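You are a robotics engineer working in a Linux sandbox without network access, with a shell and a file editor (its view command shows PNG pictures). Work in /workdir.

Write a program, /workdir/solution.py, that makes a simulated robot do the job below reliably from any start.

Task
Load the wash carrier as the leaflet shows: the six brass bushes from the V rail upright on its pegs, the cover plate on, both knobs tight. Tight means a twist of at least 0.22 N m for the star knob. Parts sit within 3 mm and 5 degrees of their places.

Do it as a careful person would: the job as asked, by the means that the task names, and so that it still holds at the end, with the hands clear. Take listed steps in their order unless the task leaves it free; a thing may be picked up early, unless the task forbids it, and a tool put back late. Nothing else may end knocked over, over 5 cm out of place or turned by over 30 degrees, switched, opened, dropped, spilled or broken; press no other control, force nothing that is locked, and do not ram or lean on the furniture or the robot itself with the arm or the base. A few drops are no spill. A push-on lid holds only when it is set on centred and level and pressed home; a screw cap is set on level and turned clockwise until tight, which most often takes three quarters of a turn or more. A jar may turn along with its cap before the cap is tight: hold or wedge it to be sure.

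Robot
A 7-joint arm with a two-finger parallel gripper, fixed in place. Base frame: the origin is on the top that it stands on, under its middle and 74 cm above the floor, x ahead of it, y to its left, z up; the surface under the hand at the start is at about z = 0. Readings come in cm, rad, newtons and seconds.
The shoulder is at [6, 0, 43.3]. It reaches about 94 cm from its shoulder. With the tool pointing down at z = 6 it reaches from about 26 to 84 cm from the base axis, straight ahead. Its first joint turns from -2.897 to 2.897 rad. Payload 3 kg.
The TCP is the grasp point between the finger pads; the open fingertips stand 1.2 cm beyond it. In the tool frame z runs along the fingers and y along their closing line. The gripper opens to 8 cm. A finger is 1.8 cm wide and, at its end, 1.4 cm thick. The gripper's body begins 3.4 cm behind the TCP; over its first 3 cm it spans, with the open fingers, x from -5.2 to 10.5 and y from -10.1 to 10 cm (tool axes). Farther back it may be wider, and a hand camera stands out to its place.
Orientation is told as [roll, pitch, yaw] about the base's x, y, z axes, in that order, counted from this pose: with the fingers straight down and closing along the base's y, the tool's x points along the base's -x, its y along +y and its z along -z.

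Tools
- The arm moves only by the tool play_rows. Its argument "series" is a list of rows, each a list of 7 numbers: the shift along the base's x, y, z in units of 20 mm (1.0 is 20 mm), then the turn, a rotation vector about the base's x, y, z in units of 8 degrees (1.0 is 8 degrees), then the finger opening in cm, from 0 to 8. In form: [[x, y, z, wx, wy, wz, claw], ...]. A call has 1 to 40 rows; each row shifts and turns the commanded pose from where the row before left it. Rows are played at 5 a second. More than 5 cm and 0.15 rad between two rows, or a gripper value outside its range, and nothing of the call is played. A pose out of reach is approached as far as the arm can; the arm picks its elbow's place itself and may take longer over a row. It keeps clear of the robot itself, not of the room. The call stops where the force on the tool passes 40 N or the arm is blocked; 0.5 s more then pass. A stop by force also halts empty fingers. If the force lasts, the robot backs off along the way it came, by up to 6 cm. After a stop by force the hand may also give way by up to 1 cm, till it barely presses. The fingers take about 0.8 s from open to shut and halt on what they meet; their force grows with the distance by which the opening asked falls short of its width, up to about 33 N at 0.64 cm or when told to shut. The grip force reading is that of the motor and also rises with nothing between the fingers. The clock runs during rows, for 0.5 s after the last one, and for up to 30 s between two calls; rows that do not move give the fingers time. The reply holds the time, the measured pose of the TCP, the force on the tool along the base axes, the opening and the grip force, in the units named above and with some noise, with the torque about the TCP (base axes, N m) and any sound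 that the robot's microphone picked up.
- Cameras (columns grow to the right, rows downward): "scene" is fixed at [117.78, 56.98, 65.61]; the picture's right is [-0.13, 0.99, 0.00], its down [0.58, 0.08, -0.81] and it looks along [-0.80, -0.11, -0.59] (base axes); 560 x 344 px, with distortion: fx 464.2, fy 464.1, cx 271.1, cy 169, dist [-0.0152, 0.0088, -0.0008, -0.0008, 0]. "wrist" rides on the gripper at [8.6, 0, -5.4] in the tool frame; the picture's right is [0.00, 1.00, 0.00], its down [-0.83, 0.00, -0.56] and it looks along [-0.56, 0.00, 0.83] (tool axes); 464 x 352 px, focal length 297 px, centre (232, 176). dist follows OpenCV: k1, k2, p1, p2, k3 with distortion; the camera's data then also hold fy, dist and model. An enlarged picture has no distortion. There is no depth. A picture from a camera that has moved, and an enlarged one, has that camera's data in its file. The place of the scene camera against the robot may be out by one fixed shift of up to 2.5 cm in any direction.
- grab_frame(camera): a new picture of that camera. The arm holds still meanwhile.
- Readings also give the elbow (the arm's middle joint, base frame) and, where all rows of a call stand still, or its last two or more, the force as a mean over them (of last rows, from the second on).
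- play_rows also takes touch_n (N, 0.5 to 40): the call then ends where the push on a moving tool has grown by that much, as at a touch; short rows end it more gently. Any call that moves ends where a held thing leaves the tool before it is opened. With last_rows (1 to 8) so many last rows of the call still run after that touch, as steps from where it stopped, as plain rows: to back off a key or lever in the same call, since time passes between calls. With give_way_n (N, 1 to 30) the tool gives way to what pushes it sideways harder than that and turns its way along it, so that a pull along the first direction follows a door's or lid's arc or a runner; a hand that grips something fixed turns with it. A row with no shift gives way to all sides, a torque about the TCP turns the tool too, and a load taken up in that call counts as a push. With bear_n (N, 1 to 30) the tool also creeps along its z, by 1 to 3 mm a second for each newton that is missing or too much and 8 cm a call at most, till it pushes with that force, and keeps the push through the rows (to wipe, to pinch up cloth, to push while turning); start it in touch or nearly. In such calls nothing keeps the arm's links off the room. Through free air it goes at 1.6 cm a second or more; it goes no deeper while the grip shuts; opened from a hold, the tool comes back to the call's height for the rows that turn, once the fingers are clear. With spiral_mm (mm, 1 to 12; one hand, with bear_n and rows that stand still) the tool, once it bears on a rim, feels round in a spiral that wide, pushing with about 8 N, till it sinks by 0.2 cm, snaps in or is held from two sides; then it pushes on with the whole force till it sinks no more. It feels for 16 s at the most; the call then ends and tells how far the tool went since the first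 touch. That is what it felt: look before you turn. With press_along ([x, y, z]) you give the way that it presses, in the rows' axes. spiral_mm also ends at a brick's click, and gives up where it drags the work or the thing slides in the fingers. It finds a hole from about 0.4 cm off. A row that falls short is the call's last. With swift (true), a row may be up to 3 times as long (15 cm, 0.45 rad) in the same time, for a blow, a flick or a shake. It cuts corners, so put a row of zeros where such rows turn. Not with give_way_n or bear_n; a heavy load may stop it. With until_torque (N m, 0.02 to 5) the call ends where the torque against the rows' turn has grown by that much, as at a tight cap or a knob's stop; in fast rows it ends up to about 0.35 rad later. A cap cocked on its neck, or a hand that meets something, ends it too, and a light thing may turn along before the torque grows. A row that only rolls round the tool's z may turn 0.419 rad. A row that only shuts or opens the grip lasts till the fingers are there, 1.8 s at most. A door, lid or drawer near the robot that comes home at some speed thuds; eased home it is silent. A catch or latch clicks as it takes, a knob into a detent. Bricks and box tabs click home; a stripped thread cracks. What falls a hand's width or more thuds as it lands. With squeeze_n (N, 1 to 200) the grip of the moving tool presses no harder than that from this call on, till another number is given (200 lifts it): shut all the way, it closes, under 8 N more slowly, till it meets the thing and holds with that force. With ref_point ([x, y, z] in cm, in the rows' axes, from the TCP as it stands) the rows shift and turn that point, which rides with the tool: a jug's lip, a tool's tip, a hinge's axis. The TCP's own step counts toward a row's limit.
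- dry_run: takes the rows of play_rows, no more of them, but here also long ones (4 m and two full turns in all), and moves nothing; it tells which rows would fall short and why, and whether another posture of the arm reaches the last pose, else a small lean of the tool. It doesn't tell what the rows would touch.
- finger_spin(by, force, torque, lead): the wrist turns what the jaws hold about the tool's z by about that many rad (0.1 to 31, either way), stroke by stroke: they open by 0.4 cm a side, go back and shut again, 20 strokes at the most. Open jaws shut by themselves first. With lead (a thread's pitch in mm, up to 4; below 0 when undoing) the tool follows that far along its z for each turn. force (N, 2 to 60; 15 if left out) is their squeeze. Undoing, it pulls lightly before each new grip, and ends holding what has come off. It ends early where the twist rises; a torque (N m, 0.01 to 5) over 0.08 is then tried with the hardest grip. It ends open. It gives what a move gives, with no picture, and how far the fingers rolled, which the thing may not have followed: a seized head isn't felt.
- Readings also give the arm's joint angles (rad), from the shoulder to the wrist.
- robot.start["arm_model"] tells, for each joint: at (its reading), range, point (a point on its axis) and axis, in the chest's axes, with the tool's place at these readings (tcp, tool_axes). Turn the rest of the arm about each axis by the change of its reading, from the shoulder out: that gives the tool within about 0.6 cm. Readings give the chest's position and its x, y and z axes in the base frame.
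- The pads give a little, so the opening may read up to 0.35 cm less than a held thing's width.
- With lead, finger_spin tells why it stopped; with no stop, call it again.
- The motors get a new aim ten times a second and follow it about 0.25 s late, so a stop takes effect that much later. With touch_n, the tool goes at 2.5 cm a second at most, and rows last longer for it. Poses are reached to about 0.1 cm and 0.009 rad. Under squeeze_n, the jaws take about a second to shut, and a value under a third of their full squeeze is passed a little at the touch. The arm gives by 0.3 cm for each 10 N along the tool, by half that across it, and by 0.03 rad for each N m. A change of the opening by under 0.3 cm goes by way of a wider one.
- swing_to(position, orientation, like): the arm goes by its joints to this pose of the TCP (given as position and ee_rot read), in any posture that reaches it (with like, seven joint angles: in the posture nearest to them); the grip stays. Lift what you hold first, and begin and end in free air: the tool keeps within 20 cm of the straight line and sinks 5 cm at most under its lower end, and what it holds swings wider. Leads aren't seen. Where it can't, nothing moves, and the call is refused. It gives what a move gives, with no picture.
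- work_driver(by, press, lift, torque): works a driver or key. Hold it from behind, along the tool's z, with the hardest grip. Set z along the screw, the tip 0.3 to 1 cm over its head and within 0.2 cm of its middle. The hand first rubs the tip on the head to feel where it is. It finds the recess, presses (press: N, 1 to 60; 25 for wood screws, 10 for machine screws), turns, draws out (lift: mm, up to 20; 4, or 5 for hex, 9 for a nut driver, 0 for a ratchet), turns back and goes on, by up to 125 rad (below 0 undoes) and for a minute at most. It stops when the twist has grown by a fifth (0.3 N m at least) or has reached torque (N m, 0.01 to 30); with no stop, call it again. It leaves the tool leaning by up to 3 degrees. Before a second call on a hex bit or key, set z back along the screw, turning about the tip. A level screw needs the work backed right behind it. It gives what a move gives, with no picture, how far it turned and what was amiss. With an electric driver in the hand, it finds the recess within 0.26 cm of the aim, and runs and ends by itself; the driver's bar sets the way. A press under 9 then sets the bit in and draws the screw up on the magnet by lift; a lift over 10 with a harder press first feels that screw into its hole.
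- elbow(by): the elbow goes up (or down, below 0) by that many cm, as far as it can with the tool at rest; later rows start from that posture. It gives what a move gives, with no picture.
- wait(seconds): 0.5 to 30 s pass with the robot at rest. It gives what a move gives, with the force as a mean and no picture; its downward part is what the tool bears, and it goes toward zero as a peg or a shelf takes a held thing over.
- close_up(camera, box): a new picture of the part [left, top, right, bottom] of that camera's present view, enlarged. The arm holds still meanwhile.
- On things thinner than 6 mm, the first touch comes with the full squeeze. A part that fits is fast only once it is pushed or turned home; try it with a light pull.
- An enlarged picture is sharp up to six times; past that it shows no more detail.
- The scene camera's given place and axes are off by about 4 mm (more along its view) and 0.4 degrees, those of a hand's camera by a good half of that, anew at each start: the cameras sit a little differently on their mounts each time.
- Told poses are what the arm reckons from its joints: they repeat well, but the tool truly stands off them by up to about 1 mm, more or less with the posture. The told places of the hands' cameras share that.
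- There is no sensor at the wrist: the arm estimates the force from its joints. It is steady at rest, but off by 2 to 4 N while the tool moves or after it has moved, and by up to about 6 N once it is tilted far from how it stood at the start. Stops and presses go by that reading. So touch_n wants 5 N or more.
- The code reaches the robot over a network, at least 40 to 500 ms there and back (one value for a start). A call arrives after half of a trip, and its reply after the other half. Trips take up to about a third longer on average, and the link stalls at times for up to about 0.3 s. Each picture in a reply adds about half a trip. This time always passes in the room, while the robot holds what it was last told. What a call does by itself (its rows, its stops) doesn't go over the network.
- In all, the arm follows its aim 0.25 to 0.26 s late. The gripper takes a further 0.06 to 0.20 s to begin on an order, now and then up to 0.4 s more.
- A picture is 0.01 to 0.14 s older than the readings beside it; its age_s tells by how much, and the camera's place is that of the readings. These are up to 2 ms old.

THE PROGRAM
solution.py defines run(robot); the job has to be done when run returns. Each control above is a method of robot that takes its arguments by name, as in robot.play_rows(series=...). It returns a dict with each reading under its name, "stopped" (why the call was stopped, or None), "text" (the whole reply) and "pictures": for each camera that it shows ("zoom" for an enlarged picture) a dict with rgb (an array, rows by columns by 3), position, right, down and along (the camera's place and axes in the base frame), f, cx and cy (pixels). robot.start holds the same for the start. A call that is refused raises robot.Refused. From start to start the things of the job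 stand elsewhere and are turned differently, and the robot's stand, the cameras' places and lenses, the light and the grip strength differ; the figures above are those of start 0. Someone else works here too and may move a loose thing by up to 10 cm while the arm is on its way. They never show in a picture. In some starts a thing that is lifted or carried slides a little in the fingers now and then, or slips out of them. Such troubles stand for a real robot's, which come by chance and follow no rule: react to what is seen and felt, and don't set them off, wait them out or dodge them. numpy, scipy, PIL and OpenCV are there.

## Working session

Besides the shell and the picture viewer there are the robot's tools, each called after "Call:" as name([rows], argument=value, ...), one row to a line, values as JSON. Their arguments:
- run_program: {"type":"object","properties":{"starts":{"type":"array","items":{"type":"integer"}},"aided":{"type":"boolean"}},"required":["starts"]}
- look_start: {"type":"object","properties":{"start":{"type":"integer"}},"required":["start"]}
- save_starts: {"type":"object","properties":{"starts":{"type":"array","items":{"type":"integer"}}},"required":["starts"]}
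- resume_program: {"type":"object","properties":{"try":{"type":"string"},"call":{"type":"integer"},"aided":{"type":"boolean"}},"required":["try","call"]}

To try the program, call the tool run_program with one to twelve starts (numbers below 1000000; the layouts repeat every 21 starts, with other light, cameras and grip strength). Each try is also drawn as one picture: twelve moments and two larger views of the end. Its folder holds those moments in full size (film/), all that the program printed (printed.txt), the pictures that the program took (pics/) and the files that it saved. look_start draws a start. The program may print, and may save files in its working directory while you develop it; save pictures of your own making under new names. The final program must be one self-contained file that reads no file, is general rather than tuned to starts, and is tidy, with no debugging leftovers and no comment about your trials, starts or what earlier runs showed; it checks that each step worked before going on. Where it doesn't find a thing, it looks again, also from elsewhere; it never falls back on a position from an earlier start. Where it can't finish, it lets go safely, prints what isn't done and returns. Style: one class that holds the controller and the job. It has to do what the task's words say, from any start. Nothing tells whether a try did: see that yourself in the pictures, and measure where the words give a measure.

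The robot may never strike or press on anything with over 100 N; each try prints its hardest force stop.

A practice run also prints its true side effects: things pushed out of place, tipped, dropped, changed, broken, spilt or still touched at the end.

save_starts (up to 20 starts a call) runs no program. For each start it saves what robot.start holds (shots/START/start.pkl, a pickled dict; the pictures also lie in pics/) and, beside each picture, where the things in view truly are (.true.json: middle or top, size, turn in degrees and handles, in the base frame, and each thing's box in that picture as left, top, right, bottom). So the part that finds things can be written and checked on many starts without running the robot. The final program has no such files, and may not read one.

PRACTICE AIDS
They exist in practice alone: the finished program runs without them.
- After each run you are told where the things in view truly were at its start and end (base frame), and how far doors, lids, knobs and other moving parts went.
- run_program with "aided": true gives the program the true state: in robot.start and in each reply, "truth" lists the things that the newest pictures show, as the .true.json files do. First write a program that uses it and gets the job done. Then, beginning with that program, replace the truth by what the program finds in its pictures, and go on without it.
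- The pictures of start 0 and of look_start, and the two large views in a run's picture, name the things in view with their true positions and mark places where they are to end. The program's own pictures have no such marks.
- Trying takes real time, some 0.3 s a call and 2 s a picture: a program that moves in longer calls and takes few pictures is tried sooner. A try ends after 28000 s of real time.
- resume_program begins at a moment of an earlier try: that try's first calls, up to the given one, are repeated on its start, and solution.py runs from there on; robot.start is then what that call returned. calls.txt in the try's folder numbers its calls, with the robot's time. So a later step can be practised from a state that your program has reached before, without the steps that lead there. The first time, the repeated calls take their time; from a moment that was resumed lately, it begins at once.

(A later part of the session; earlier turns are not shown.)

```bash
cd /workdir && cat src/42_knob.py src/49_work.py src/90_run.py src/dev_tail.py; cat off.py tmp/st.py tmp/show.py
```

```text
    # ------------------------------------------------------------------ the knobs

    def put_knob_on(self, stud):
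        self.need(self.knobs, 'a knob is missing')
        self.locate_knob()
        self.pick_knob()
        self.start_knob(stud)

    def park_knobs(self):
        """Moves each knob that the loaded carrier would hem in to a free spot, out of the cover's way."""
        self.parking_tries -= 1
        loaded = copy.copy(self)
        loaded.filled, loaded.bushes, loaded.cover = range(len(PEGS)), [], shifted(self.carrier, UP * COVER_SEAT)
        inward = unit((self.shoulder - self.cover[:3, 3]) * (1, 1, 0))
        cover_way = [block(shifted(self.cover, inward * way), (*np.negative(COVER_HALF), 0), (*COVER_HALF, 1))
                     for way in (0, 8)]
        for _ in range(len(self.knobs)):
            loaded.knobs = self.knobs
            now, later = (min([plan['cost'] for plan in state.knob_plans()], default=99) for state in (self, loaded))
            if later > max(now + 0.5, 5.5):
                self.locate_knob()
                self.pick_knob()
                self.stand([(spot, cost + 0.5 * max(0, 7 - distance_to(cover_way, np.array([[*spot, 0]]))[0]))
                            for spot, cost in self.free_spots(KNOB_RADIUS + 1.5)])
                self.move(shifted(self.tool, UP * 9))
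            self.knobs.append(self.knobs.pop(0))
        self.parking_tries = 0

    def recognise_knob(self, view, knob, reach):
        """The pose of an upright knob within some distance of where it is expected, or None."""
        parts = [(self.hole_outline, darkness), (self.star_outline, None)]
        steps = span(reach, 0.12)
        knob, score = self.best_of([view], parts, spread(knob, steps, steps, [0], [0], [0], np.arange(-3, 3) * 10 * DEG), 0.15, 40.0)
        return self.fit([view], parts, knob, (0.3, 0.3, 0, 0, 0, 0.2), (0.2, 0.1))[0] if score > 0.55 else None

    def knob_plans(self):
        """Ways to grip the next knob with the fingertips just above the table, best upright and across its flats."""
        options = []
        for side, lean in itertools.product(np.arange(24) * 15 * DEG, LEANS):
            height = 0.3 + 1.2 * np.cos(lean) + 0.9 * abs(np.sin(lean))
            grasp = self.knobs[0] @ tool_pose((0, 0, height), side, lean)
            near = shifted(grasp @ pose((0, 0, -3.0)), UP * 1.5)
            cost = 1.7 * abs(lean) + 0.5 * (lean != 0) + 1.5 * abs(wrap(side, np.pi / 3))
            options += [{'cost': cost, 'poses': [shifted(near, way * 9), near, grasp]}
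                        for way in ([UP, -near[:3, 2]] if lean else [UP])]
        return self.plans(options, OPENING['knob'], ('knob', 'table'))

    def locate_knob(self):
        """Checks the next knob from close by, if need be from a second place, and corrects its pose."""
        top = place(self.knobs[0], (0, 0, KNOB_HEIGHT))
        for distance in (24, 34):
            if self.look_from(top, distance, slants=np.array([0, 15, 30, 42]) * DEG):
                knob = self.recognise_knob(self.close_up(top, 4.5), self.knobs[0], 2.0)
                if knob is not None:
                    self.knobs[0] = knob
                    return
        self.false_knobs.append(self.knobs.pop(0)[:3, 3])
        raise RuntimeError('what looked like a knob is none, or has been moved')

    def pick_knob(self):
        """Lifts the next knob."""
        self.open_to(OPENING['knob'])
        plan = self.go(self.knob_plans(), 12)
        self.need(plan, 'the next knob is out of reach')
        above, near, grasp = plan['poses']
        self.need(self.move(near, speed=6.0, touch_n=20), 'the way down to the knob was not free')
        view = self.close_up(place(self.knobs[0], (0, 0, KNOB_HEIGHT)), 3.4)
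        knob = self.recognise_knob(view, self.knobs[0], 1.0)
        if knob is not None:
            grasp = shifted(grasp, knob[:3, 3] - self.knobs[0][:3, 3])
            self.move(grasp, speed=2.5, touch_n=TOUCH)
            if apart(self.tool, grasp)[0] < 0.5:
                self.take('knob', knob[:3, 3])
                self.knobs.pop(0)
        self.move(near, above, speed=6.0)
        self.need(self.holding, 'the knob could not be gripped')

    def start_knob(self, stud):
        """Sets the knob in the hand on a stud, down to the start of the thread, lets go and checks that it stays."""
        starts = [self.carrier @ flat(*STUDS[stud], heading, KNOB_START) for heading in np.arange(16) * np.pi / 8]
        options = [{'cost': 0, 'start': start,
                    'poses': [shifted(start, UP * rise) @ inverse(self.held) for rise in (5, 0)]} for start in starts]
        plan = self.go(self.plans(options, OPENING['knob'], ('plate',)))
        self.need(plan, 'the stud is out of reach')
        for search_mm in (3, 5, 7):
            self.measure_held()
            if self.lower(plan['start'] @ inverse(self.held), 1.8, 0.55) > 0.35:
                self.press_home(10, search_mm)
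            if abs((self.tool @ self.held)[2, 3] - KNOB_START) < 0.35:
                self.release(OPENING['knob'])
                self.move(shifted(self.tool, UP * 5))
                self.find_stud_axis(stud)
                self.knobs_on.append(stud)
                return
            self.move(shifted(self.tool, UP * 5))
        raise RuntimeError('the knob does not go onto its stud')

    def look_at_knob(self, axes, shifts):
        """Takes the open hand over a stud; gives the axis that suited it and the pose of the knob on the stud.

        An axis is a level pose on the carrier, which also sets the hand's heading. The knob is sought by these shifts.
        """
        stroke = [tool_pose((0, 0, KNOB_SEAT + GRIP_HEIGHT['knob'] + rise), heading)
                  for rise, heading in ((5.5, 0), (0, 0), (0, -1.5))]
        options = [{'cost': 0, 'axis': axis, 'poses': list(self.carrier @ axis @ stroke)} for axis in axes]
        self.open_to(OPENING['knob'])
        plan = self.go(self.plans(options, self.opening, ('studs',)))
        self.need(plan, 'the stud is out of reach')
        knob = shifted(self.carrier @ plan['axis'], UP * KNOB_START)
        view = self.close_up(place(knob, UP * (KNOB_HEIGHT - 0.4)), 3.0)
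        parts = [(self.hole_outline, darkness), (self.star_outline, None)]
        knob, score = self.best_of([view], parts, spread(knob, *shifts, [0], [0], np.arange(-6, 6) * 5 * DEG), 0.1, 30)
        self.need(score > 0.5, 'the knob does not show on its stud')
        doubt = [0.5 * np.ptp(values) for values in shifts] + [0, 0, 0.2]
        return plan['axis'], self.fit([view], parts, knob, doubt, (0.15, 0.08))[0]

    def find_stud_axis(self, stud):
        """Notes the stud's axis by the knob that has just been set on it, so that later looks give its height."""
        axes = [flat(*STUDS[stud], heading) for heading in np.arange(16) * np.pi / 8]
        axis, knob = self.look_at_knob(axes, (span(0.48, 0.06), span(0.48, 0.06), [0]))
        self.stud_axes[stud] = flat(*place(inverse(self.carrier), knob[:3, 3])[:2], yaw_of(axis))

    def knob_on(self, stud):
        """The pose of the knob on a stud."""
        return self.look_at_knob([self.stud_axes[stud]], ([0], span(0.3, 0.06), span(0.72, 0.06) - 0.4))[1]

    def spin(self, knob, angle, force):
        """Lowers the hand round a knob on its stud, turns it clockwise and lifts the hand."""
        self.need(self.lower(tool_pose(place(knob, UP * GRIP_HEIGHT['knob']), self.heading(self.tool)), 3.5) < 0.4,
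                  'the fingers met something beside the knob')
        self.note(self.robot.finger_spin(by=float(angle), force=force, torque=TWIST, lead=THREAD_PITCH * 10))
        self.grip(OPENING['knob'])
        self.move(shifted(self.tool, UP * 4))

    def run_down(self, stud):
        """Spins a knob down to just above the cover: tightened on its own it would tip the cover over the bushes."""
        for _ in range(7):
            knob = self.knob_on(stud)
            way = knob[2, 3] - KNOB_SEAT - 0.13
            if way < 0.06:
                return
            self.spin(knob, min(2 * np.pi * way / THREAD_PITCH, 16), 15)
        raise RuntimeError('the knob does not take its thread')

    def tighten(self, stud):
        """Turns a knob with the hardest grip till it gives no more.

        Each try asks for an odd number of half points of the star, so that a knob that follows looks turned.
        """
        knob = self.knob_on(stud)
        for _ in range(8):
            self.spin(knob, 9 * np.pi / 6, 60)
            before, knob = knob, self.knob_on(stud)
            if abs(wrap(yaw_of(knob) - yaw_of(before), np.pi / 3)) < 6 * DEG and knob[2, 3] < KNOB_SEAT + 0.15:
                return
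        raise RuntimeError('the knob does not get tight')

    def tighten_knobs(self):
        """Runs both knobs down, tightens them in turn, tries each once more, and checks the cover."""
        for stud in self.knobs_on:
            self.run_down(stud)
        for stud in self.knobs_on[::-1] * 2:
            self.tighten(stud)
        self.check_cover()
        self.tight = True

    # ------------------------------------------------------------------ the job

    def work(self):
        """Does the job; after a setback it lets go, looks afresh and goes on from what it sees."""
        setbacks = collections.Counter()
        while max(setbacks.values(), default=0) < 5:
            try:
                self.survey()
                while not self.tight:
                    self.next_step()
                print('Done: the bushes stand on their pegs, the cover is on and both knobs are tight.')
                return
            except (RuntimeError, self.robot.Refused) as setback:
                print(f'Setback: {setback}.')
                setbacks[self.still_to_do()] += 1
                self.let_go()
        print(f'Not done: {self.still_to_do()}.')

    def next_step(self):
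        pegs = [peg for peg in range(len(PEGS)) if peg not in self.filled]
        studs = [stud for stud in range(len(STUDS)) if stud not in self.knobs_on]
        if self.parking_tries:
            self.park_knobs()
        elif pegs:
            self.load_bush(pegs[0])
        elif not self.cover_on:
            self.put_cover_on()
        elif studs:
            self.put_knob_on(studs[0])
        else:
            self.tighten_knobs()

    def still_to_do(self):
        return (f'{len(PEGS) - len(self.filled)} bushes to load, {"" if self.cover_on else "the cover to put on, "}'
                f'{len(STUDS) - len(self.knobs_on)} knobs to put on, the knobs to tighten')

    def let_go(self):
        """Puts down what is in the hand, on a free place or else straight below, and lifts the open hand clear."""
        for way in (self.put_back, self.put_down_here):
            with contextlib.suppress(RuntimeError, self.robot.Refused):
                if self.holding:
                    way()
        with contextlib.suppress(self.robot.Refused):
            self.holding = None
            self.release(min(max(self.opening, self.gap + 1.5), 8.0))
            self.move(shifted(self.tool, UP * np.clip(30 - self.tool[2, 3], 0, 10)), speed=6.0, touch_n=20)

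    def put_back(self):
        if self.holding != 'cover':
            self.move(shifted(self.tool, UP * np.clip(20 - self.tool[2, 3], 0, 8)), speed=6.0, touch_n=20)
            self.stand(self.free_spots(BODY[self.holding][0]))
            return
        down = level(self.cover, self.cover[2, 3]) @ inverse(self.held)
        rise = COVER_SEAT + 6 - (self.tool @ self.held)[2, 3]
        self.need(self.move(shifted(self.tool, UP * rise), shifted(down, UP * (COVER_SEAT + 6 - self.cover[2, 3])),
                            speed=8.0), 'the cover could not be carried back')
        self.put_down_here()

    def put_down_here(self):
        self.move(shifted(self.tool, -UP * (place(self.tool, self.load)[:, 2].min() + 0.2)), speed=2.5, touch_n=TOUCH)
        self.release(OPENING[self.holding])


def run(robot):
    CarrierLoader(robot).work()


import os, pickle, sys, time, traceback
np.set_printoptions(precision=2, suppress=True, linewidth=200)


class Proxy:
    def __init__(self, robot, calls):
        self.r, self.calls, self.start, self.Refused, self.truth = robot, calls, robot.start, robot.Refused, robot.start.get('truth')
        self.log = open('log.txt', 'a', buffering=1)

    def __getattr__(self, name):
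        def call(**k):
            self.calls += 1
            f = sys._getframe(1); names = []
            while f and len(names) < 9:
                names.append(f.f_code.co_name); f = f.f_back
            self.who = [n for n in names if n not in ('play', 'move', 'picture', 'go', 'swing', 'as_view', '<lambda>', 'run', 'work', 'attempt', 'do_job')][:2]
            try:
                r = getattr(self.r, name)(**k)
            except self.Refused as e:
                print(self.calls, name, 'REFUSED', e, file=self.log); raise
            if name in ('grab_frame', 'close_up'):
                self.truth = r.get('truth')
            elif name == 'dry_run':
                if 'fall short' in r['text']: print(self.calls, 'dry', r['text'][:200], file=self.log)
            else:
                opt = {a: b for a, b in k.items() if a not in ('series', 'position', 'orientation', 'like')}
                print(self.calls, '%.0fs' % r['time'], name[:5], '<'.join(self.who), opt or '', 'p', r['position'], 'r', np.array(r['ee_rot']) / DEG, 'f', r['wrist_force'], 'gap', r['finger_gap'], r['grip_force'], r['stopped'] or '',
                      *[l for l in r['text'].split('\n') if l.split(':')[0] not in r and not l.startswith(('joint', 'chest', 'elbow', 'ee_', 'pos')) and l.strip() and len(l) < 400 and 'truth' not in l], file=self.log)
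            return r
        return call


class Dev(CarrierLoader):
    def pr(self, *a):
        print('   ', *a, file=self.robot.log)

    def as_view(self, picture):
        v = super().as_view(picture)
        R = self.robot
        with open('log.pkl', 'ab') as f:
            pickle.dump((f"{R.calls} {'<'.join(getattr(R, 'who', []) if 'who' in R.__dict__ else [])}",
                         {**v, 'rgb': picture['rgb'], 'open': v['open'].astype(bool), 'tool': self.tool, 'state': self.state(False)}, R.truth), f)
        return v

    def state(self, full=True):
        skip = ('robot', 'reply', 'view', 'tool', 'joints', 'gap', 'force', 'stopped') + (() if full else ('mat', 'hand_body'))
        return pickle.loads(pickle.dumps({k: v for k, v in self.__dict__.items() if k not in skip}))

    def mark(self, name):
        pickle.dump(self.state(), open(f'state_{self.robot.calls}.pkl', 'wb'))
        print(f'== {self.robot.calls} {name}', file=self.robot.log)

    def true(self, word, near):
        T = [t for t in self.robot.truth or [] if word in t['name']]
        if T:
            t = min(T, key=lambda t: np.linalg.norm(t['centre'] - near)); return 'true', t['centre'], t['yaw'], t.get('tilt')
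        return ()

    def measure_held(self):
        before = self.held
        ok = super().measure_held(); w = self.tool @ self.held
        self.pr('held', self.holding, ok, 'moved', self.held[:3, 3] - before[:3, 3], '%.1f' % (apart(before, self.held)[1] / DEG), 'at', w[:3, 3], '%.1f tilt %.1f' % (yaw_of(w) / DEG, tilt_of(w) / DEG), *self.true(self.holding, w[:3, 3]))
        return ok

    def look_at_knob(self, axes, shifts):
        a, k = super().look_at_knob(axes, shifts)
        self.pr('knob on stud', a[:2, 3], k[:3, 3], 'gap %.2f' % (k[2, 3] - KNOB_SEAT), *self.true('knob', k[:3, 3]), 'cover', *self.true('cover', k[:3, 3]))
        return a, k

    def best_of(self, views, parts, *a, **k):
        r = super().best_of(views, parts, *a, **k)
        if sys._getframe(1).f_code.co_name != '<genexpr>': self.pr('best', sys._getframe(1).f_code.co_name, '%.2f' % r[1])
        return r

    def fit(self, views, parts, frame, *a, **k):
        r = super().fit(views, parts, frame, *a, **k)
        self.pr('fit', sys._getframe(1).f_code.co_name, '%.2f' % r[1], r[0][:3, 3], '%.2f' % (yaw_of(r[0]) / DEG), 'by', r[0][:3, 3] - frame[:3, 3])
        return r

    def plans(self, options, *a, **k):
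        t = time.process_time(); r = super().plans(options, *a, **k)
        self.pr('plans', sys._getframe(1).f_code.co_name, len(options), len(r), '%.1fs' % (time.process_time() - t), *(['cost %.1f room %.1f' % (r[0]['cost'], r[0]['room']), r[0]['posture']] if r else []))
        return r

    def need(self, condition, setback):
        if not condition: self.pr('SETBACK', setback)
        CarrierLoader.need(condition, setback)


for _name in ('survey', 'calibrate', 'load_bush', 'put_cover_on', 'fetch_cover', 'seat_cover', 'put_knob_on', 'start_knob', 'run_down', 'tighten', 'let_go', 'park_knobs', 'tighten_knobs'):
    def _wrap(name):
        def method(self, *a, **k):
            self.mark(f'{name} {a if all(isinstance(x, int) for x in a) else ""}')
            return getattr(CarrierLoader, name)(self, *a, **k)
        return method
    if hasattr(CarrierLoader, _name): setattr(Dev, _name, _wrap(_name))


def run(robot):
    proxy = Proxy(robot, 0)
    resumed = robot.start['time'] > 0
    if resumed:
        proxy.start = {**robot.start, 'pictures': robot.grab_frame(camera='wrist')['pictures']}
    m = Dev(proxy)
    if resumed:
        best = None
        for line in open('/workdir/resume.txt'):
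            name, n = line.split(); f = f'/workdir/runs/{name}/state_{n}.pkl'
            s = pickle.load(open(f, 'rb'))
            if np.allclose(s['model_angles'], m.model_angles, atol=1e-3) and np.allclose(s['camera_on_tool'], m.camera_on_tool, atol=0.08): best = f, s, int(n)
        print('state', best[0]); m.__dict__.update({k: v for k, v in best[1].items() if k not in m.__dict__ or type(v) == type(m.__dict__[k]) or m.__dict__[k] is None or v is None}); proxy.calls = best[2] + 1
    try:
        exec(open('/workdir/dev_main.py').read(), {**globals(), 'm': m, 'resumed': resumed})
    except Exception:
        traceback.print_exc(file=sys.stdout, limit=-3)
import sys; sys.path.insert(0,'/workdir')
import solution as S, fake, numpy as np, lg, cv2, time
from solution import *
np.set_printoptions(precision=2,suppress=True,linewidth=200)
def fresh(i):
    f=fake.Fake(i%21 if i%21<20 else 0,S); m=S.CarrierLoader(f); f.m=m; return m
def old(v,m):
    return {'rgb':v['rgb']*m.gain,'told':v['told'],'focal':float(np.ravel(v['focal'])[0]),'centre':v['centre'],'open':v['open'].astype(np.float32),'tool':v.get('tool')}
def xyw(f): return None if f is None else np.array([*f[:3,3],yaw_of(f)/DEG])
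def draw(m,v,parts,frame,im=None,col=(255,0,0)):
    im=np.clip(v['rgb'],0,255).astype(np.uint8).copy() if im is None else im
    for o in parts:
        e=o(place(inverse(frame),m.eye(v)[:3,3]))
        for p in m.project(v,place(frame,e[:,:3])): cv2.circle(im,tuple(np.clip(p*8,-9999,99999).round().astype(int)),7,col,-1,cv2.LINE_AA,3)
    return im
def top(m,spots=()):
    im=np.zeros((*CHART.shape[:2],3),np.uint8); im[m.mat]=(40,120,60)
    im[distance_to(m.solids(('table','clutter')),CHART+UP*0.3)<0]=(200,200,200)
    if m.clutter: im[distance_to(m.clutter,CHART+UP*0.3)<0]=(200,80,0)
    for k in m.knobs: im[np.linalg.norm(CHART-k[:3,3],axis=2)<2]=(255,0,255)
    for k in m.bushes: im[np.linalg.norm((CHART-k[:3,3])[...,:2],axis=2)<2]=(255,200,0)
    for s,c in spots: im[np.linalg.norm(CHART[...,:2]-s,axis=2)<0.8]=(0,255,255)
    return im
def views(run):
    return lg.load(run)
def restore(run,entry):
    n,v,T=entry; m=fresh(int(run.split('start')[1])); m.__dict__.update(v['state']); m.tool=v['tool']
    v={**v,'rgb':v['rgb']*m.gain,'open':v['open'].astype(np.float32)}; m.view=v
    return m,v
import sys; sys.path.insert(0,'/workdir')
from off import *
import pickle
def state(run,n):
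    m=fresh(int(run.split('start')[1])); m.__dict__.update(pickle.load(open(f'runs/{run}/state_{n}.pkl','rb'))); return m
if __name__=='__main__':
  ims=[]
  for run,n in (('025_start23',253),('025_start26',245),('025_start24',248)):
    m=state(run,n)
    if m.held is None: m.holding='knob'; m.hold(inverse(tool_pose((0,0,1.6),0,-42*DEG)@pose((0,0,-0.5)))); m.knobs.pop(0)
    m.joints=np.array([0,0.3,0,2.5,0,0.6,0])
    spots=m.free_spots(KNOB_RADIUS); print(run,[(s.round().tolist(),round(float(c),1)) for s,c in spots])
    O=[m.standing_option(s,c,h) for s,c in spots for h in np.arange(16)*np.pi/8]
    S=m.solids()
    tip=m.room([o['poses'][1] for o in O],m.fingers(5.6),S); body=m.room([o['poses'][1] for o in O],m.hand_body,S)
    print(' tip',np.percentile(tip,[10,50,90]),'body',np.percentile(body,[10,50,90]), m.held[:3,3])
    P=m.plans(O,5.6); print(len(P))
    ims.append(cv2.resize(top(m,spots)[60:320,40:400],None,fx=1.3,fy=1.3,interpolation=0))
  lg.save('tmp/s.png',ims,3,1)
import sys; sys.path.insert(0,'/workdir')
from off import *
run=sys.argv[1]; L=views(run); sel=sys.argv[2:]
if not sel: print([(i,e[0]) for i,e in enumerate(L)]); sys.exit()
ims=[]
for k in sel:
    e=L[int(k)]; im=np.clip(e[1]['rgb']*e[1]['state']['gain'],0,255).astype(np.uint8).copy(); cv2.putText(im,e[0][:40],(3,14),0,0.45,(255,255,0),1); ims.append(im)
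lg.save('tmp/s.png',ims,2 if len(ims)<=4 else 3,1.3 if len(ims)<=4 else 1)
```

```bash
cd /workdir && python tmp/show.py 026_start40 | tr ')' '\n' | sed -n 55,80p | tr '\n' ' '; python tmp/show.py 026_start40 62 63 64 68 69 70 71 65 66; grep -n "pick_knob\|SETBACK\|== " runs/026_start40/log.txt | sed -n 1,60p | cut -c1-220 | tail -45
```

```text
, (54, '244 look_from<survey' , (55, '246 look_from<survey' , (56, '248 look_from<check_cover' , (57, '250 look_from<locate_knob' , (58, '251 close_up<locate_knob' , (59, '259 close_up<pick_knob' , (60, '265 close_up<measure_held' , (61, '273 close_up<look_at_knob' , (62, '276 look_from<locate_knob' , (63, '277 close_up<locate_knob' , (64, '281 close_up<pick_knob' , (65, '288 look_from<survey' , (66, '290 look_from<survey' , (67, '292 look_from<check_cover' , (68, '294 look_from<locate_knob' , (69, '295 close_up<locate_knob' , (70, '297 look_from<locate_knob' , (71, '298 close_up<locate_knob' , (72, '303 look_from<survey' , (73, '305 look_from<survey' , (74, '307 look_from<check_cover' , (75, '312 look_from<survey' , (76, '314 look_from<survey' , (77, '316 look_from<survey' , (78, '318 look_from<check_cover' , (79, '320 look_from<locate_knob' 1:== 0 survey ()
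67:== 26 calibrate ()
91:== 37 park_knobs ()
96:== 37 load_bush (0,)
130:== 63 load_bush (1,)
167:== 93 load_bush (2,)
203:== 122 load_bush (3,)
239:== 151 load_bush (4,)
274:== 179 load_bush (5,)
309:== 207 put_cover_on ()
329:== 211 fetch_cover 
338:== 220 seat_cover ()
350:== 228 put_knob_on (0,)
357:233 436s swing pick_knob<put_knob_on  p [41.76, 21.15, 15.03] r [-0.11  0.29 93.11] f [-0.3, -0.2, 0.6] gap 5.59 0.1 
358:235 441s play_ pick_knob<put_knob_on {'touch_n': 20} p [41.7, 21.13, 5.89] r [ 0.29 -0.29 92.88] f [-0.6, -0.6, 1.4] gap 5.59 0.1 
361:237 444s play_ pick_knob<put_knob_on {'touch_n': 13.0} p [41.77, 21.23, 1.59] r [-0.17  0.   93.39] f [-1.1, -0.1, 0.8] gap 5.59 0.0 
363:239 448s play_ pick_knob<put_knob_on  p [41.81, 21.15, 8.14] r [-0.29  0.   92.99] f [-0.6, -0.5, 0.8] gap 0.0 23.0 stopped in row 9: the held thing left the tool; the commanded pose is now the measured one
364:== 239 let_go ()
367:== 241 survey ()
380:== 248 put_knob_on (0,)
387:253 482s swing pick_knob<put_knob_on  p [40.25, 23.85, 28.3] r [-8.71  9.57 89.21] f [-0.6, -0.4, 0.2] gap 5.59 0.0 
388:254 484s swing pick_knob<put_knob_on  p [22.28, 10.11, 13.72] r [ 0.   29.91  0.92] f [0.3, -0.4, 0.6] gap 5.59 0.2 
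390:256 486s swing pick_knob<put_knob_on  p [24.01, 8.06, 12.21] r [ -0.29  42.   -14.09] f [-2.0, -1.8, 0.5] gap 5.59 0.0 
391:258 490s play_ pick_knob<put_knob_on {'touch_n': 20} p [18.34, 9.48, 5.52] r [  0.11  41.88 -13.98] f [-1.1, -1.6, -0.2] gap 5.59 0.1 
394:260 493s play_ pick_knob<put_knob_on {'touch_n': 13.0} p [16.42, 9.99, 1.82] r [  0.57  41.6  -13.52] f [-2.7, -1.6, 2.3] gap 5.59 0.1 
396:262 498s play_ pick_knob<put_knob_on  p [24.07, 8.02, 12.2] r [ -0.52  42.4  -14.32] f [-0.5, -1.9, -1.4] gap 3.42 33.1 
397:== 262 start_knob (0,)
412:== 273 put_knob_on (1,)
419:278 523s swing pick_knob<put_knob_on  p [48.24, 20.59, 15.02] r [-0.11  0.   89.21] f [-0.9, -1.4, 0.4] gap 5.62 0.2 
420:280 527s play_ pick_knob<put_knob_on {'touch_n': 20} p [48.28, 20.58, 5.94] r [-0.11  0.   89.32] f [-1.0, -1.0, 1.2] gap 5.62 0.0 
423:282 531s play_ pick_knob<put_knob_on {'touch_n': 13.0} p [47.87, 19.66, 1.56] r [-0.11  0.   89.32] f [-0.6, -1.1, 0.4] gap 5.62 0.0 
425:    SETBACK the fingers did not shut properly on the knob
426:== 283 let_go ()
429:== 285 survey ()
442:== 292 put_knob_on (1,)
449:== 298 let_go ()
452:== 300 survey ()
465:== 307 put_knob_on (1,)
468:== 307 let_go ()
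471:== 309 survey ()
490:== 318 put_knob_on (1,)
495:== 321 let_go ()
498:== 323 survey ()
511:== 330 put_knob_on (1,)
516:== 333 let_go ()
```

View /workdir/tmp/s.png

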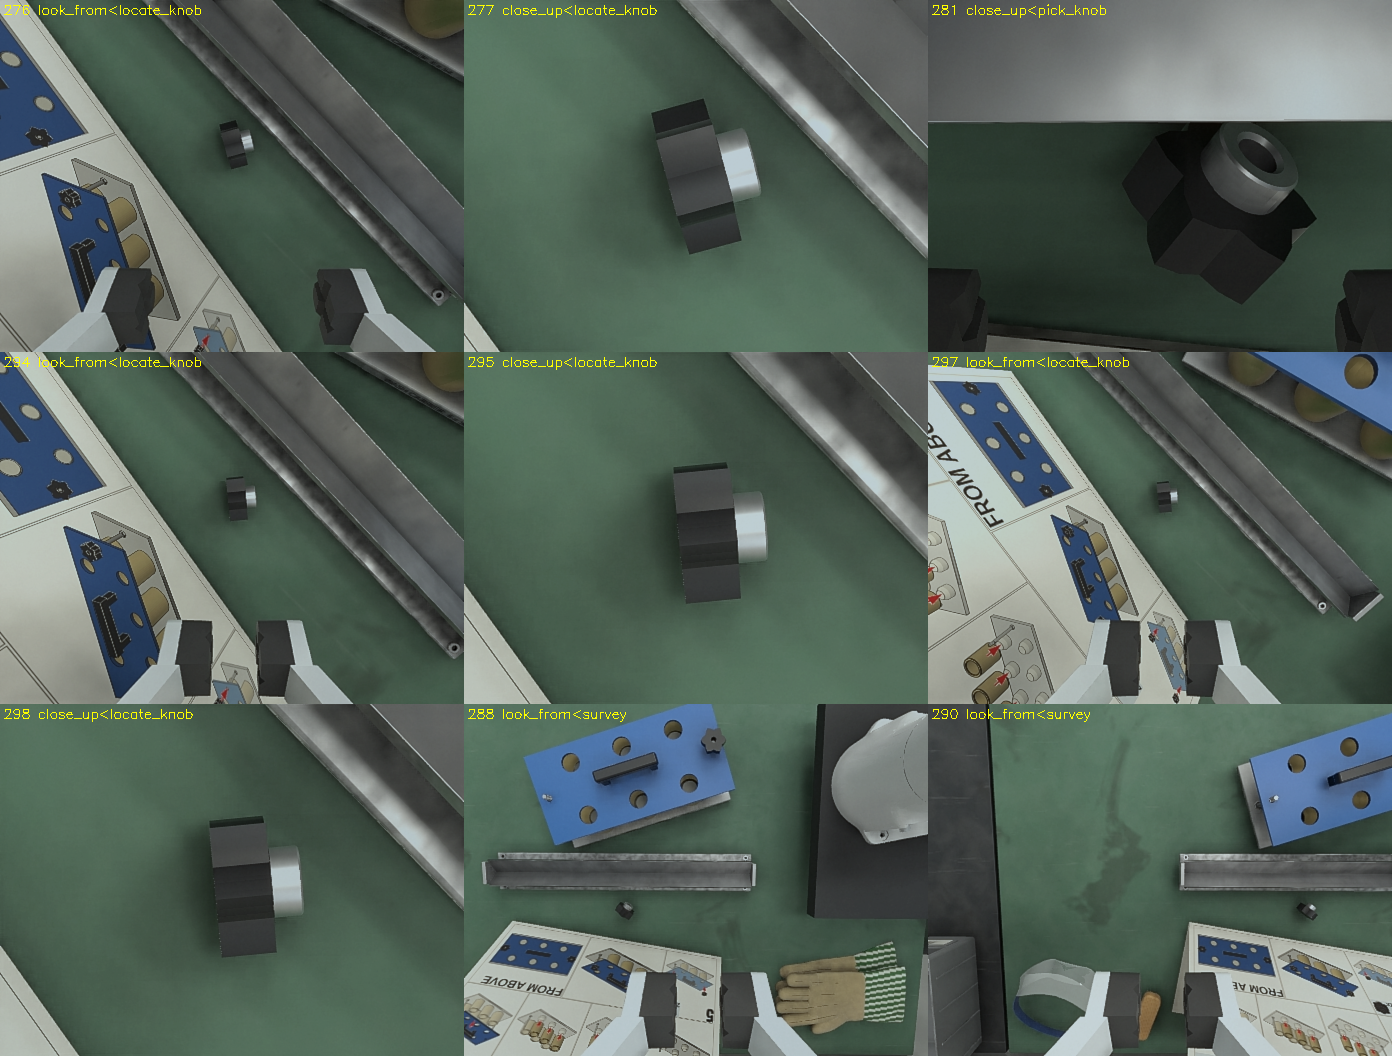

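```bash
cd /workdir && grep -H "left the tool" runs/*/log.txt runs/*/printed.txt 2>/dev/null | cut -c1-210; echo; grep -H "held bush" runs/02[2-6]*/log.txt | awk '{print}' | python3 -c "
import sys,re
for l in sys.stdin:
    m=re.search(r'moved \[(.*?)\] ([\d.]+)',l)
    v=[float(x) for x in m.group(1).split()]
    if max(map(abs,v))>0.45 or float(m.group(2))>5: print(l[:150].strip())
" | head -40; ls runs | awk -F_ '{print $1}' | uniq -c | tr '\n' ' '
```

```text
runs/007_start15/log.txt: 308.0 up: p=[76.62, 23.4, 10.72] rot=[-0.003, -0.009, -1.567] f=[0.6, -1.3, 1.4] m=[-0.05, -0.12, -0.3] gap=0.0 g=15.3 stopped in row 5: the held thing left the tool; the commanded pos
runs/025_start24/log.txt:270 543s swing start_knob<method  p [68.5, -0.44, 27.62] r [ 0.23 -0.4  -0.29] f [-1.7, -0.8, 1.5] gap 0.0 23.2 the held thing left the tool; the commanded pose is now the measured one
runs/025_start24/log.txt:308 612s play_ close_on_knob<pick_knob  p [79.67, -0.48, 10.6] r [ -0.17   0.   132.53] f [-0.1, -0.7, 1.8] gap 0.0 24.5 stopped in row 11: the held thing left the tool; the commanded p
runs/025_start26/log.txt:257 498s swing stand<put_knob_on  p [28.12, -9.71, 17.61] r [ -0.97  44.86 -50.82] f [0.4, -1.5, 0.7] gap 0.0 28.0 the held thing left the tool; the commanded pose is now the measured o
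runs/025_start26/log.txt:291 564s play_ start_knob<method  p [16.93, -38.54, 17.22] r [  15.58    3.61 -165.87] f [-0.7, -0.5, -0.7] gap 0.0 30.9 stopped in row 8: the held thing left the tool; the commanded po
runs/026_start40/log.txt:239 448s play_ pick_knob<put_knob_on  p [41.81, 21.15, 8.14] r [-0.29  0.   92.99] f [-0.6, -0.5, 0.8] gap 0.0 23.0 stopped in row 9: the held thing left the tool; the commanded pose is
runs/007_start15/printed.txt:308.0 up stopped in row 5: the held thing left the tool; the commanded pose is now the measured one

runs/025_start28/log.txt:    held bush True moved [-0.09 -0.04 -0.73] 1.4 at [ 77.95 -11.9   13.01] 112.7 tilt 1.6 true [77.9, -11.9, 13.1] 135.0 1
runs/026_start22/log.txt:    held bush True moved [0.08 0.03 0.49] 7.4 at [ 32.43 -62.89  12.16] -157.2 tilt 7.6 true [32.5, -62.8, 12.0] 23.0 8
runs/026_start22/log.txt:    held bush True moved [-0.73 -0.02  0.09] 6.1 at [ 31.67 -63.13   3.56] -157.8 tilt 6.3 true [32.0, -62.9, 3.4] 22.0 1
runs/026_start27/log.txt:    held bush True moved [0.02 0.08 1.05] 6.7 at [77.07 16.42 11.84] -89.6 tilt 6.6 true [76.9, 16.6, 11.7] 90.0 7
runs/026_start32/log.txt:    held bush True moved [0.15 0.05 0.34] 7.0 at [ 49.74 -56.18  12.28] 45.1 tilt 6.9 true [49.7, -56.3, 12.3] -135.0 7
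runs/026_start32/log.txt:    held bush True moved [0.15 0.03 0.24] 6.7 at [ 49.77 -56.16  12.31] 45.0 tilt 6.6 true [49.7, -56.3, 12.4] -135.0 6
      1 002       1 003       1 004       1 005       1 006       4 007       1 008       1 009       3 010       2 011       6 012       8 013       1 014       1 015       1 016       1 017       1 018       1 019       1 020       1 021       1 022       1 023       1 024      12 025      12 026 # notes (dev only)
```

```bash
cd /workdir && grep -n "held knob" runs/02[3-6]*/log.txt | cut -c6-170; sed -n 350,366p runs/026_start40/log.txt | cut -c1-200; sed -n 255,272p runs/025_start24/log.txt | cut -c1-200
```

```text
023_start1/log.txt:47:    held knob True moved [ 0.01  0.01 -0.05] 0.7 at [ 32.77 -54.02  14.47] -92.4 tilt 0.8 true [32.7, -53.9, 15.5] -77.0 1
025_start23/log.txt:59:    held knob True moved [-0.06 -0.   -0.05] 0.5 at [ 70.99 -19.47   9.08] 135.0 tilt 0.4 true [71.0, -19.4, 10.1] 165.0 0
025_start23/log.txt:391:    held knob True moved [ 0.88 -0.05 -0.2 ] 6.1 at [ 72.09 -10.02   9.56] 45.0 tilt 6.1 true [72.4, -9.5, 10.1] 45.0 0
025_start23/log.txt:433:    held knob True moved [ 0.11  0.03 -0.1 ] 0.4 at [ 33.38 -12.49  14.41] 156.1 tilt 0.6 true [33.4, -12.4, 15.4] 156.0 0
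025_start23/log.txt:459:    held knob True moved [ 0.03 -0.01 -0.08] 0.6 at [ 61.19 -13.18  14.35] 156.1 tilt 0.9 true [61.2, -13.1, 15.4] 37.0 1
025_start24/log.txt:58:    held knob True moved [ 0.21  0.08 -0.09] 1.0 at [80.52 -0.64  9.13] 134.9 tilt 1.3 true [80.6, -0.5, 10.1] 180.0 0
025_start24/log.txt:342:    held knob True moved [ 0.52 -0.01 -0.14] 8.3 at [74.91 -4.7   9.43] -90.0 tilt 8.2 true [74.9, -4.9, 10.1] 90.0 1
025_start24/log.txt:414:    held knob True moved [ 0.23 -0.03  0.61] 1.3 at [ 32.84 -12.83  13.65] 69.2 tilt 1.3 true [32.9, -12.7, 14.6] 70.0 1
025_start24/log.txt:466:    held knob True moved [-0.06 -0.01 -0.04] 0.1 at [ 60.74 -11.84  14.38] 1.8 tilt 0.2 true [60.6, -11.8, 15.4] -178.0 0
025_start26/log.txt:316:    held knob True moved [ 0.13 -0.06 -0.14] 0.8 at [ 11.5  -25.99   9.22] 180.0 tilt 0.8 true [11.5, -26.0, 10.1] -61.0 1
025_start26/log.txt:332:    held knob True moved [ 0.23 -0.04 -0.23] 0.1 at [ 23.83 -29.91  14.58] -88.9 tilt 0.4 true [23.8, -29.9, 15.5] 30.0 0
025_start26/log.txt:389:    held knob True moved [ 0.12 -0.01 -0.16] 0.1 at [ 11.46 -25.99   9.23] 179.8 tilt 0.3 true [11.5, -26.0, 10.1] 30.0 0
025_start28/log.txt:58:    held knob True moved [ 0.15 -0.06 -0.2 ] 0.5 at [ 69.98 -12.47   9.28] -89.9 tilt 0.5 true [70.0, -12.5, 10.1] 165.0 0
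025_start28/log.txt:84:    held knob True moved [ 0.17  0.   -0.19] 0.6 at [70.97  3.52  9.23] -22.5 tilt 0.5 true [71.0, 3.5, 10.1] -142.0 0
025_start33/log.txt:366:    held knob True moved [ 0.2   0.03 -0.18] 0.5 at [ 36.79 -13.84  14.47] -6.2 tilt 0.5 true [36.9, -13.9, 15.4] 115.0 0
025_start33/log.txt:392:    held knob False moved [0. 0. 0.] 0.0 at [ 19.46 -17.47   8.96] 0.2 tilt 0.1 true [19.5, -17.5, 10.1] -14.0 0
025_start33/log.txt:407:    held knob True moved [ 0.23  0.   -0.07] 0.5 at [ 64.69 -16.7   14.36] -73.8 tilt 0.7 true [64.7, -16.6, 15.4] -88.0 0
025_start37/log.txt:62:    held knob True moved [ 0.21  0.03 -0.2 ] 0.1 at [ 66.48 -11.69   9.13] 90.0 tilt 0.3 true [66.5, -11.6, 10.0] -75.0 0
025_start37/log.txt:362:    held knob True moved [ 0.24  0.01 -0.2 ] 0.3 at [30.61 -5.52 14.51] -67.1 tilt 0.3 true [30.6, -5.6, 15.4] 38.0 0
025_start37/log.txt:388:    held knob True moved [ 0.1   0.02 -0.24] 0.1 at [58.52 -5.48 14.48] -90.0 tilt 0.1 true [58.5, -5.5, 15.4] -135.0 0
025_start39/log.txt:61:    held knob True moved [ 0.06  0.03 -0.09] 0.3 at [ 53.99 -23.49   9.12] -112.4 tilt 0.5 true [54.0, -23.5, 10.2] 69.0 1
025_start39/log.txt:344:    held knob True moved [ 0.12 -0.01 -0.18] 0.4 at [71.21 -5.09  9.1 ] 157.5 tilt 0.5 true [71.1, -5.1, 10.1] 143.0 0
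025_start39/log.txt:363:    held knob True moved [ 0.12 -0.01 -0.02] 0.5 at [ 32.75 -12.33  14.35] -108.4 tilt 0.6 true [32.7, -12.3, 15.4] -123.0 0
025_start39/log.txt:375:    held knob True moved [ 0.04  0.01 -0.02] 0.1 at [71.01 -5.05  8.98] -157.5 tilt 0.2 true [71.0, -5.1, 10.0] -172.0 0
025_start39/log.txt:413:    held knob True moved [ 0.02  0.   -0.04] 0.4 at [ 32.59 -12.67  14.27] -85.5 tilt 0.2 true [32.6, -12.7, 15.3] -99.0 0
025_start39/log.txt:441:    held knob True moved [-0.05  0.05 -0.07] 0.5 at [ 60.26 -10.49  14.35] 139.3 tilt 0.6 true [60.4, -10.6, 15.4] -55.0 0
026_start21/log.txt:376:    held knob True moved [ 0.13 -0.03 -0.14] 0.0 at [30.29 29.97 14.64] 31.0 tilt 0.0 true [30.2, 29.9, 15.6] 106.0 1
026_start22/log.txt:374:    held knob True moved [ 0.19  0.06 -0.17] 0.0 at [ 14.2  -33.42  14.71] -137.5 tilt 0.1 true [14.1, -33.5, 15.6] -122.0 2
026_start24/log.txt:70:    held knob True moved [ 0.13  0.   -0.11] 0.0 at [ 57.46 -26.01   9.15] -0.0 tilt 0.3 true [57.4, -26.0, 10.1] 45.0 0
026_start24/log.txt:354:    held knob True moved [ 0.12 -0.02 -0.1 ] 0.0 at [ 33.14 -12.93  14.64] 92.5 tilt 0.4 true [33.2, -12.9, 15.6] 33.0 0
026_start24/log.txt:382:    held knob False moved [0. 0. 0.] 0.0 at [ 60.64 -11.78  14.56] -87.5 tilt 0.2 true [60.7, -11.7, 15.7] 92.0 0
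026_start26/log.txt:328:    held knob True moved [ 0.28 -0.06 -0.24] 0.0 at [ 23.76 -30.23  14.83] -43.7 tilt 0.2 true [23.8, -30.2, 15.7] 76.0 0
026_start26/log.txt:356:    held knob False moved [0. 0. 0.] 0.0 at [ 43.87 -49.29  14.51] -133.8 tilt 0.1 true [43.8, -49.3, 15.6] 160.0 0
026_start27/log.txt:392:    held knob False moved [0. 0. 0.] 0.0 at [42.05 -8.44 14.57] -106.3 tilt 0.1 true [42.0, -8.3, 15.6] -166.0 0
026_start27/log.txt:421:    held knob True moved [ 0.06  0.09 -0.1 ] 0.0 at [ 68.37 -16.19  14.65] 28.6 tilt 0.2 true [68.3, -16.2, 15.6] 89.0 0
026_start28/log.txt:69:    held knob True moved [ 0.17  0.05 -0.22] 0.0 at [ 70.   -12.44   9.24] -90.1 tilt 0.2 true [70.0, -12.4, 10.1] 165.0 0
026_start28/log.txt:449:    held knob True moved [ 0.19  0.01 -0.17] 0.0 at [34.22 -3.72 14.73] 23.4 tilt 0.1 true [34.2, -3.7, 15.6] 99.0 0
026_start28/log.txt:478:    held knob True moved [ 0.2   0.04 -0.2 ] 0.0 at [61.81 -2.99 14.7 ] -66.5 tilt 0.3 true [61.8, -3.1, 15.6] 173.0 0
026_start30/log.txt:327:    held knob True moved [ 0.04 -0.1  -0.09] 0.0 at [ 17.17 -31.83  14.61] -155.5 tilt 0.1 true [17.3, -31.9, 15.6] -155.0 0
026_start30/log.txt:356:    held knob True moved [ 0.05 -0.09 -0.11] 0.0 at [ 37.49 -50.6   14.61] -177.9 tilt 0.2 true [37.6, -50.6, 15.6] -118.0 0
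026_start32/log.txt:70:    held knob True moved [ 0.11  0.03 -0.11] 0.0 at [ 41.04 -57.99   9.15] -112.6 tilt 0.2 true [41.0, -57.8, 10.1] 8.0 0
026_start32/log.txt:376:    held knob True moved [ 0.22  0.02 -0.25] 0.0 at [ 19.56 -30.33  14.7 ] 112.4 tilt 0.2 true [19.6, -30.3, 15.6] -8.0 0
026_start32/log.txt:404:    held knob False moved [0. 0. 0.] 0.0 at [ 38.96 -49.62  14.49] -135.2 tilt 0.2 true [39.0, -49.6, 15.6] -75.0 0
026_start38/log.txt:365:    held knob True moved [ 0.06  0.01 -0.16] 0.0 at [ 22.99 -31.48  14.65] 6.6 tilt 0.1 true [23.0, -31.5, 15.6] 127.0 0
026_start38/log.txt:394:    held knob True moved [ 0.11 -0.04 -0.2 ] 0.0 at [ 44.6  -48.57  14.73] -105.9 tilt 0.1 true [44.6, -48.6, 15.6] -76.0 0
026_start40/log.txt:401:    held knob False moved [0. 0. 0.] 0.0 at [31.74 -5.66 14.56] -27.6 tilt 0.2 true [31.7, -5.7, 15.7] 2.0 0
== 228 put_knob_on (0,)
    plans look_from 32 31 0.1s cost 0.2 room 5.8 [ 0.57  0.45  0.02  2.14 -0.12  1.03 -0.11]
229 431s swing look_from<locate_knob  p [45.68, 24.9, 17.36] r [-0.17 27.5  44.92] f [-1.3, -1.4, -0.5] gap 4.48 0.1 
    best recognise_knob 0.77
    fit recognise_knob 0.97 [41.72 21.15  0.  ] 18.08 by [0.08 0.   0.  ]
232 434s play_ grip<open_to  p [45.62, 25.03, 17.35] r [-0.17 27.5  44.92] f [-1.7, -1.1, -0.7] gap 5.59 0.0 
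    plans knob_plans 264 14 0.7s cost 2.3 room 0.7 [-0.14  0.34  0.54  2.62 -0.66  0.29 -0.61]
233 436s swing pick_knob<put_knob_on  p [41.76, 21.15, 15.03] r [-0.11  0.29 93.11] f [-0.3, -0.2, 0.6] gap 5.59 0.1 
235 441s play_ pick_knob<put_knob_on {'touch_n': 20} p [41.7, 21.13, 5.89] r [ 0.29 -0.29 92.88] f [-0.6, -0.6, 1.4] gap 5.59 0.1 
    best recognise_knob 0.97
    fit recognise_knob 0.97 [41.76 21.24  0.  ] 18.09 by [-0.05 -0.06  0.  ]
237 444s play_ pick_knob<put_knob_on {'touch_n': 13.0} p [41.77, 21.23, 1.59] r [-0.17  0.   93.39] f [-1.1, -0.1, 0.8] gap 5.59 0.0 
238 445s play_ grip<take  p [41.75, 21.24, 1.58] r [-0.17  0.   93.39] f [-1.1, -0.4, 0.8] gap 3.34 32.9 
239 448s play_ pick_knob<put_knob_on  p [41.81, 21.15, 8.14] r [-0.29  0.   92.99] f [-0.6, -0.5, 0.8] gap 0.0 23.0 stopped in row 9: the held thing left the tool; the commanded pose is now the measur
== 239 let_go ()
240 449s play_ grip<release  p [41.77, 21.13, 8.11] r [-0.29  0.   92.99] f [-1.0, -1.1, 0.2] gap 1.48 0.1 
241 454s play_ let_go<method {'touch_n': 20} p [41.7, 21.16, 18.02] r [-0.29  0.   92.93] f [-0.8, -0.5, -0.4] gap 1.48 0.1 
    plans stand 16 16 0.4s cost 2.7 room 1.6 [-0.82  1.13  0.42  1.31  0.5   1.38  0.81]
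190 368s swing stand<load_bush  p [56.01, 0.7, 25.53] r [39.3   0.97 45.78] f [-0.3, 0.9, -6.9] gap 5.28 31.2 
191 372s swing stand<load_bush  p [67.55, -17.95, 13.46] r [  0.11  60.28 -90.07] f [-1.3, -0.4, -5.4] gap 5.28 31.0 
    fit measure_held 0.62 [ 67.53 -17.71  12.43] -90.17 by [-0.02  0.03 -0.02]
    held bush True moved [ 0.   -0.02 -0.17] 0.3 at [ 67.53 -17.71  12.43] -90.2 tilt 0.2 true [67.6, -17.6, 12.4] 90.0 0
194 374s play_ lower<set_down  p [67.42, -17.74, 6.86] r [  0.23  60.22 -89.9 ] f [-0.8, -0.2, -6.4] gap 5.28 31.1 
195 376s play_ lower<set_down {'touch_n': 13.0} p [67.63, -17.75, 4.39] r [  0.11  60.22 -90.01] f [-1.8, 1.0, 5.4] gap 5.28 31.1 
196 378s play_ grip<release  p [67.63, -17.74, 4.4] r [  0.11  60.22 -90.01] f [-0.4, 0.3, 0.6] gap 7.49 0.0 
197 381s play_ stand<load_bush  p [67.51, -17.44, 5.24] r [ -0.17   0.17 -89.61] f [-2.0, -0.4, -0.3] gap 7.49 0.2 
    best find_rim 0.99
    fit find_rim 0.81 [ 67.62 -17.66   3.35] -90.00 by [ 0.02 -0.06  0.  ]
199 382s play_ load_bush<method {'touch_n': 13.0} p [67.61, -17.68, 5.32] r [  0.11  -0.11 -89.61] f [-0.8, -0.3, 0.1] gap 7.49 0.0 
200 384s play_ grip<take  p [67.62, -17.69, 5.33] r [  0.23  -0.11 -89.61] f [-1.3, 0.5, 1.4] gap 5.3 30.4 
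201 386s play_ load_bush<method  p [67.6, -17.6, 14.37] r [ -0.11   0.   -89.61] f [-2.3, 0.1, -6.6] gap 5.3 31.0 
    plans set_on_peg 16 12 0.2s cost 0.3 room 2.0 [ 0.11  0.42 -0.39  2.3   0.34  0.47  1.76]
202 388s swing set_on_peg<load_bush  p [56.24, -15.2, 22.27] r [  -0.23   -0.69 -110.81] f [0.3, -2.3, -3.8] gap 5.28 31.3 
203 389s swing set_on_peg<load_bush  p [55.64, -16.19, 17.78] r [   0.11    0.   -132.87] f [-1.9, -0.2, -6.5] gap 5.28 30.8 
    fit measure_held 0.83 [ 55.76 -16.07  15.85] -132.87 by [0.09 0.09 0.25]
```

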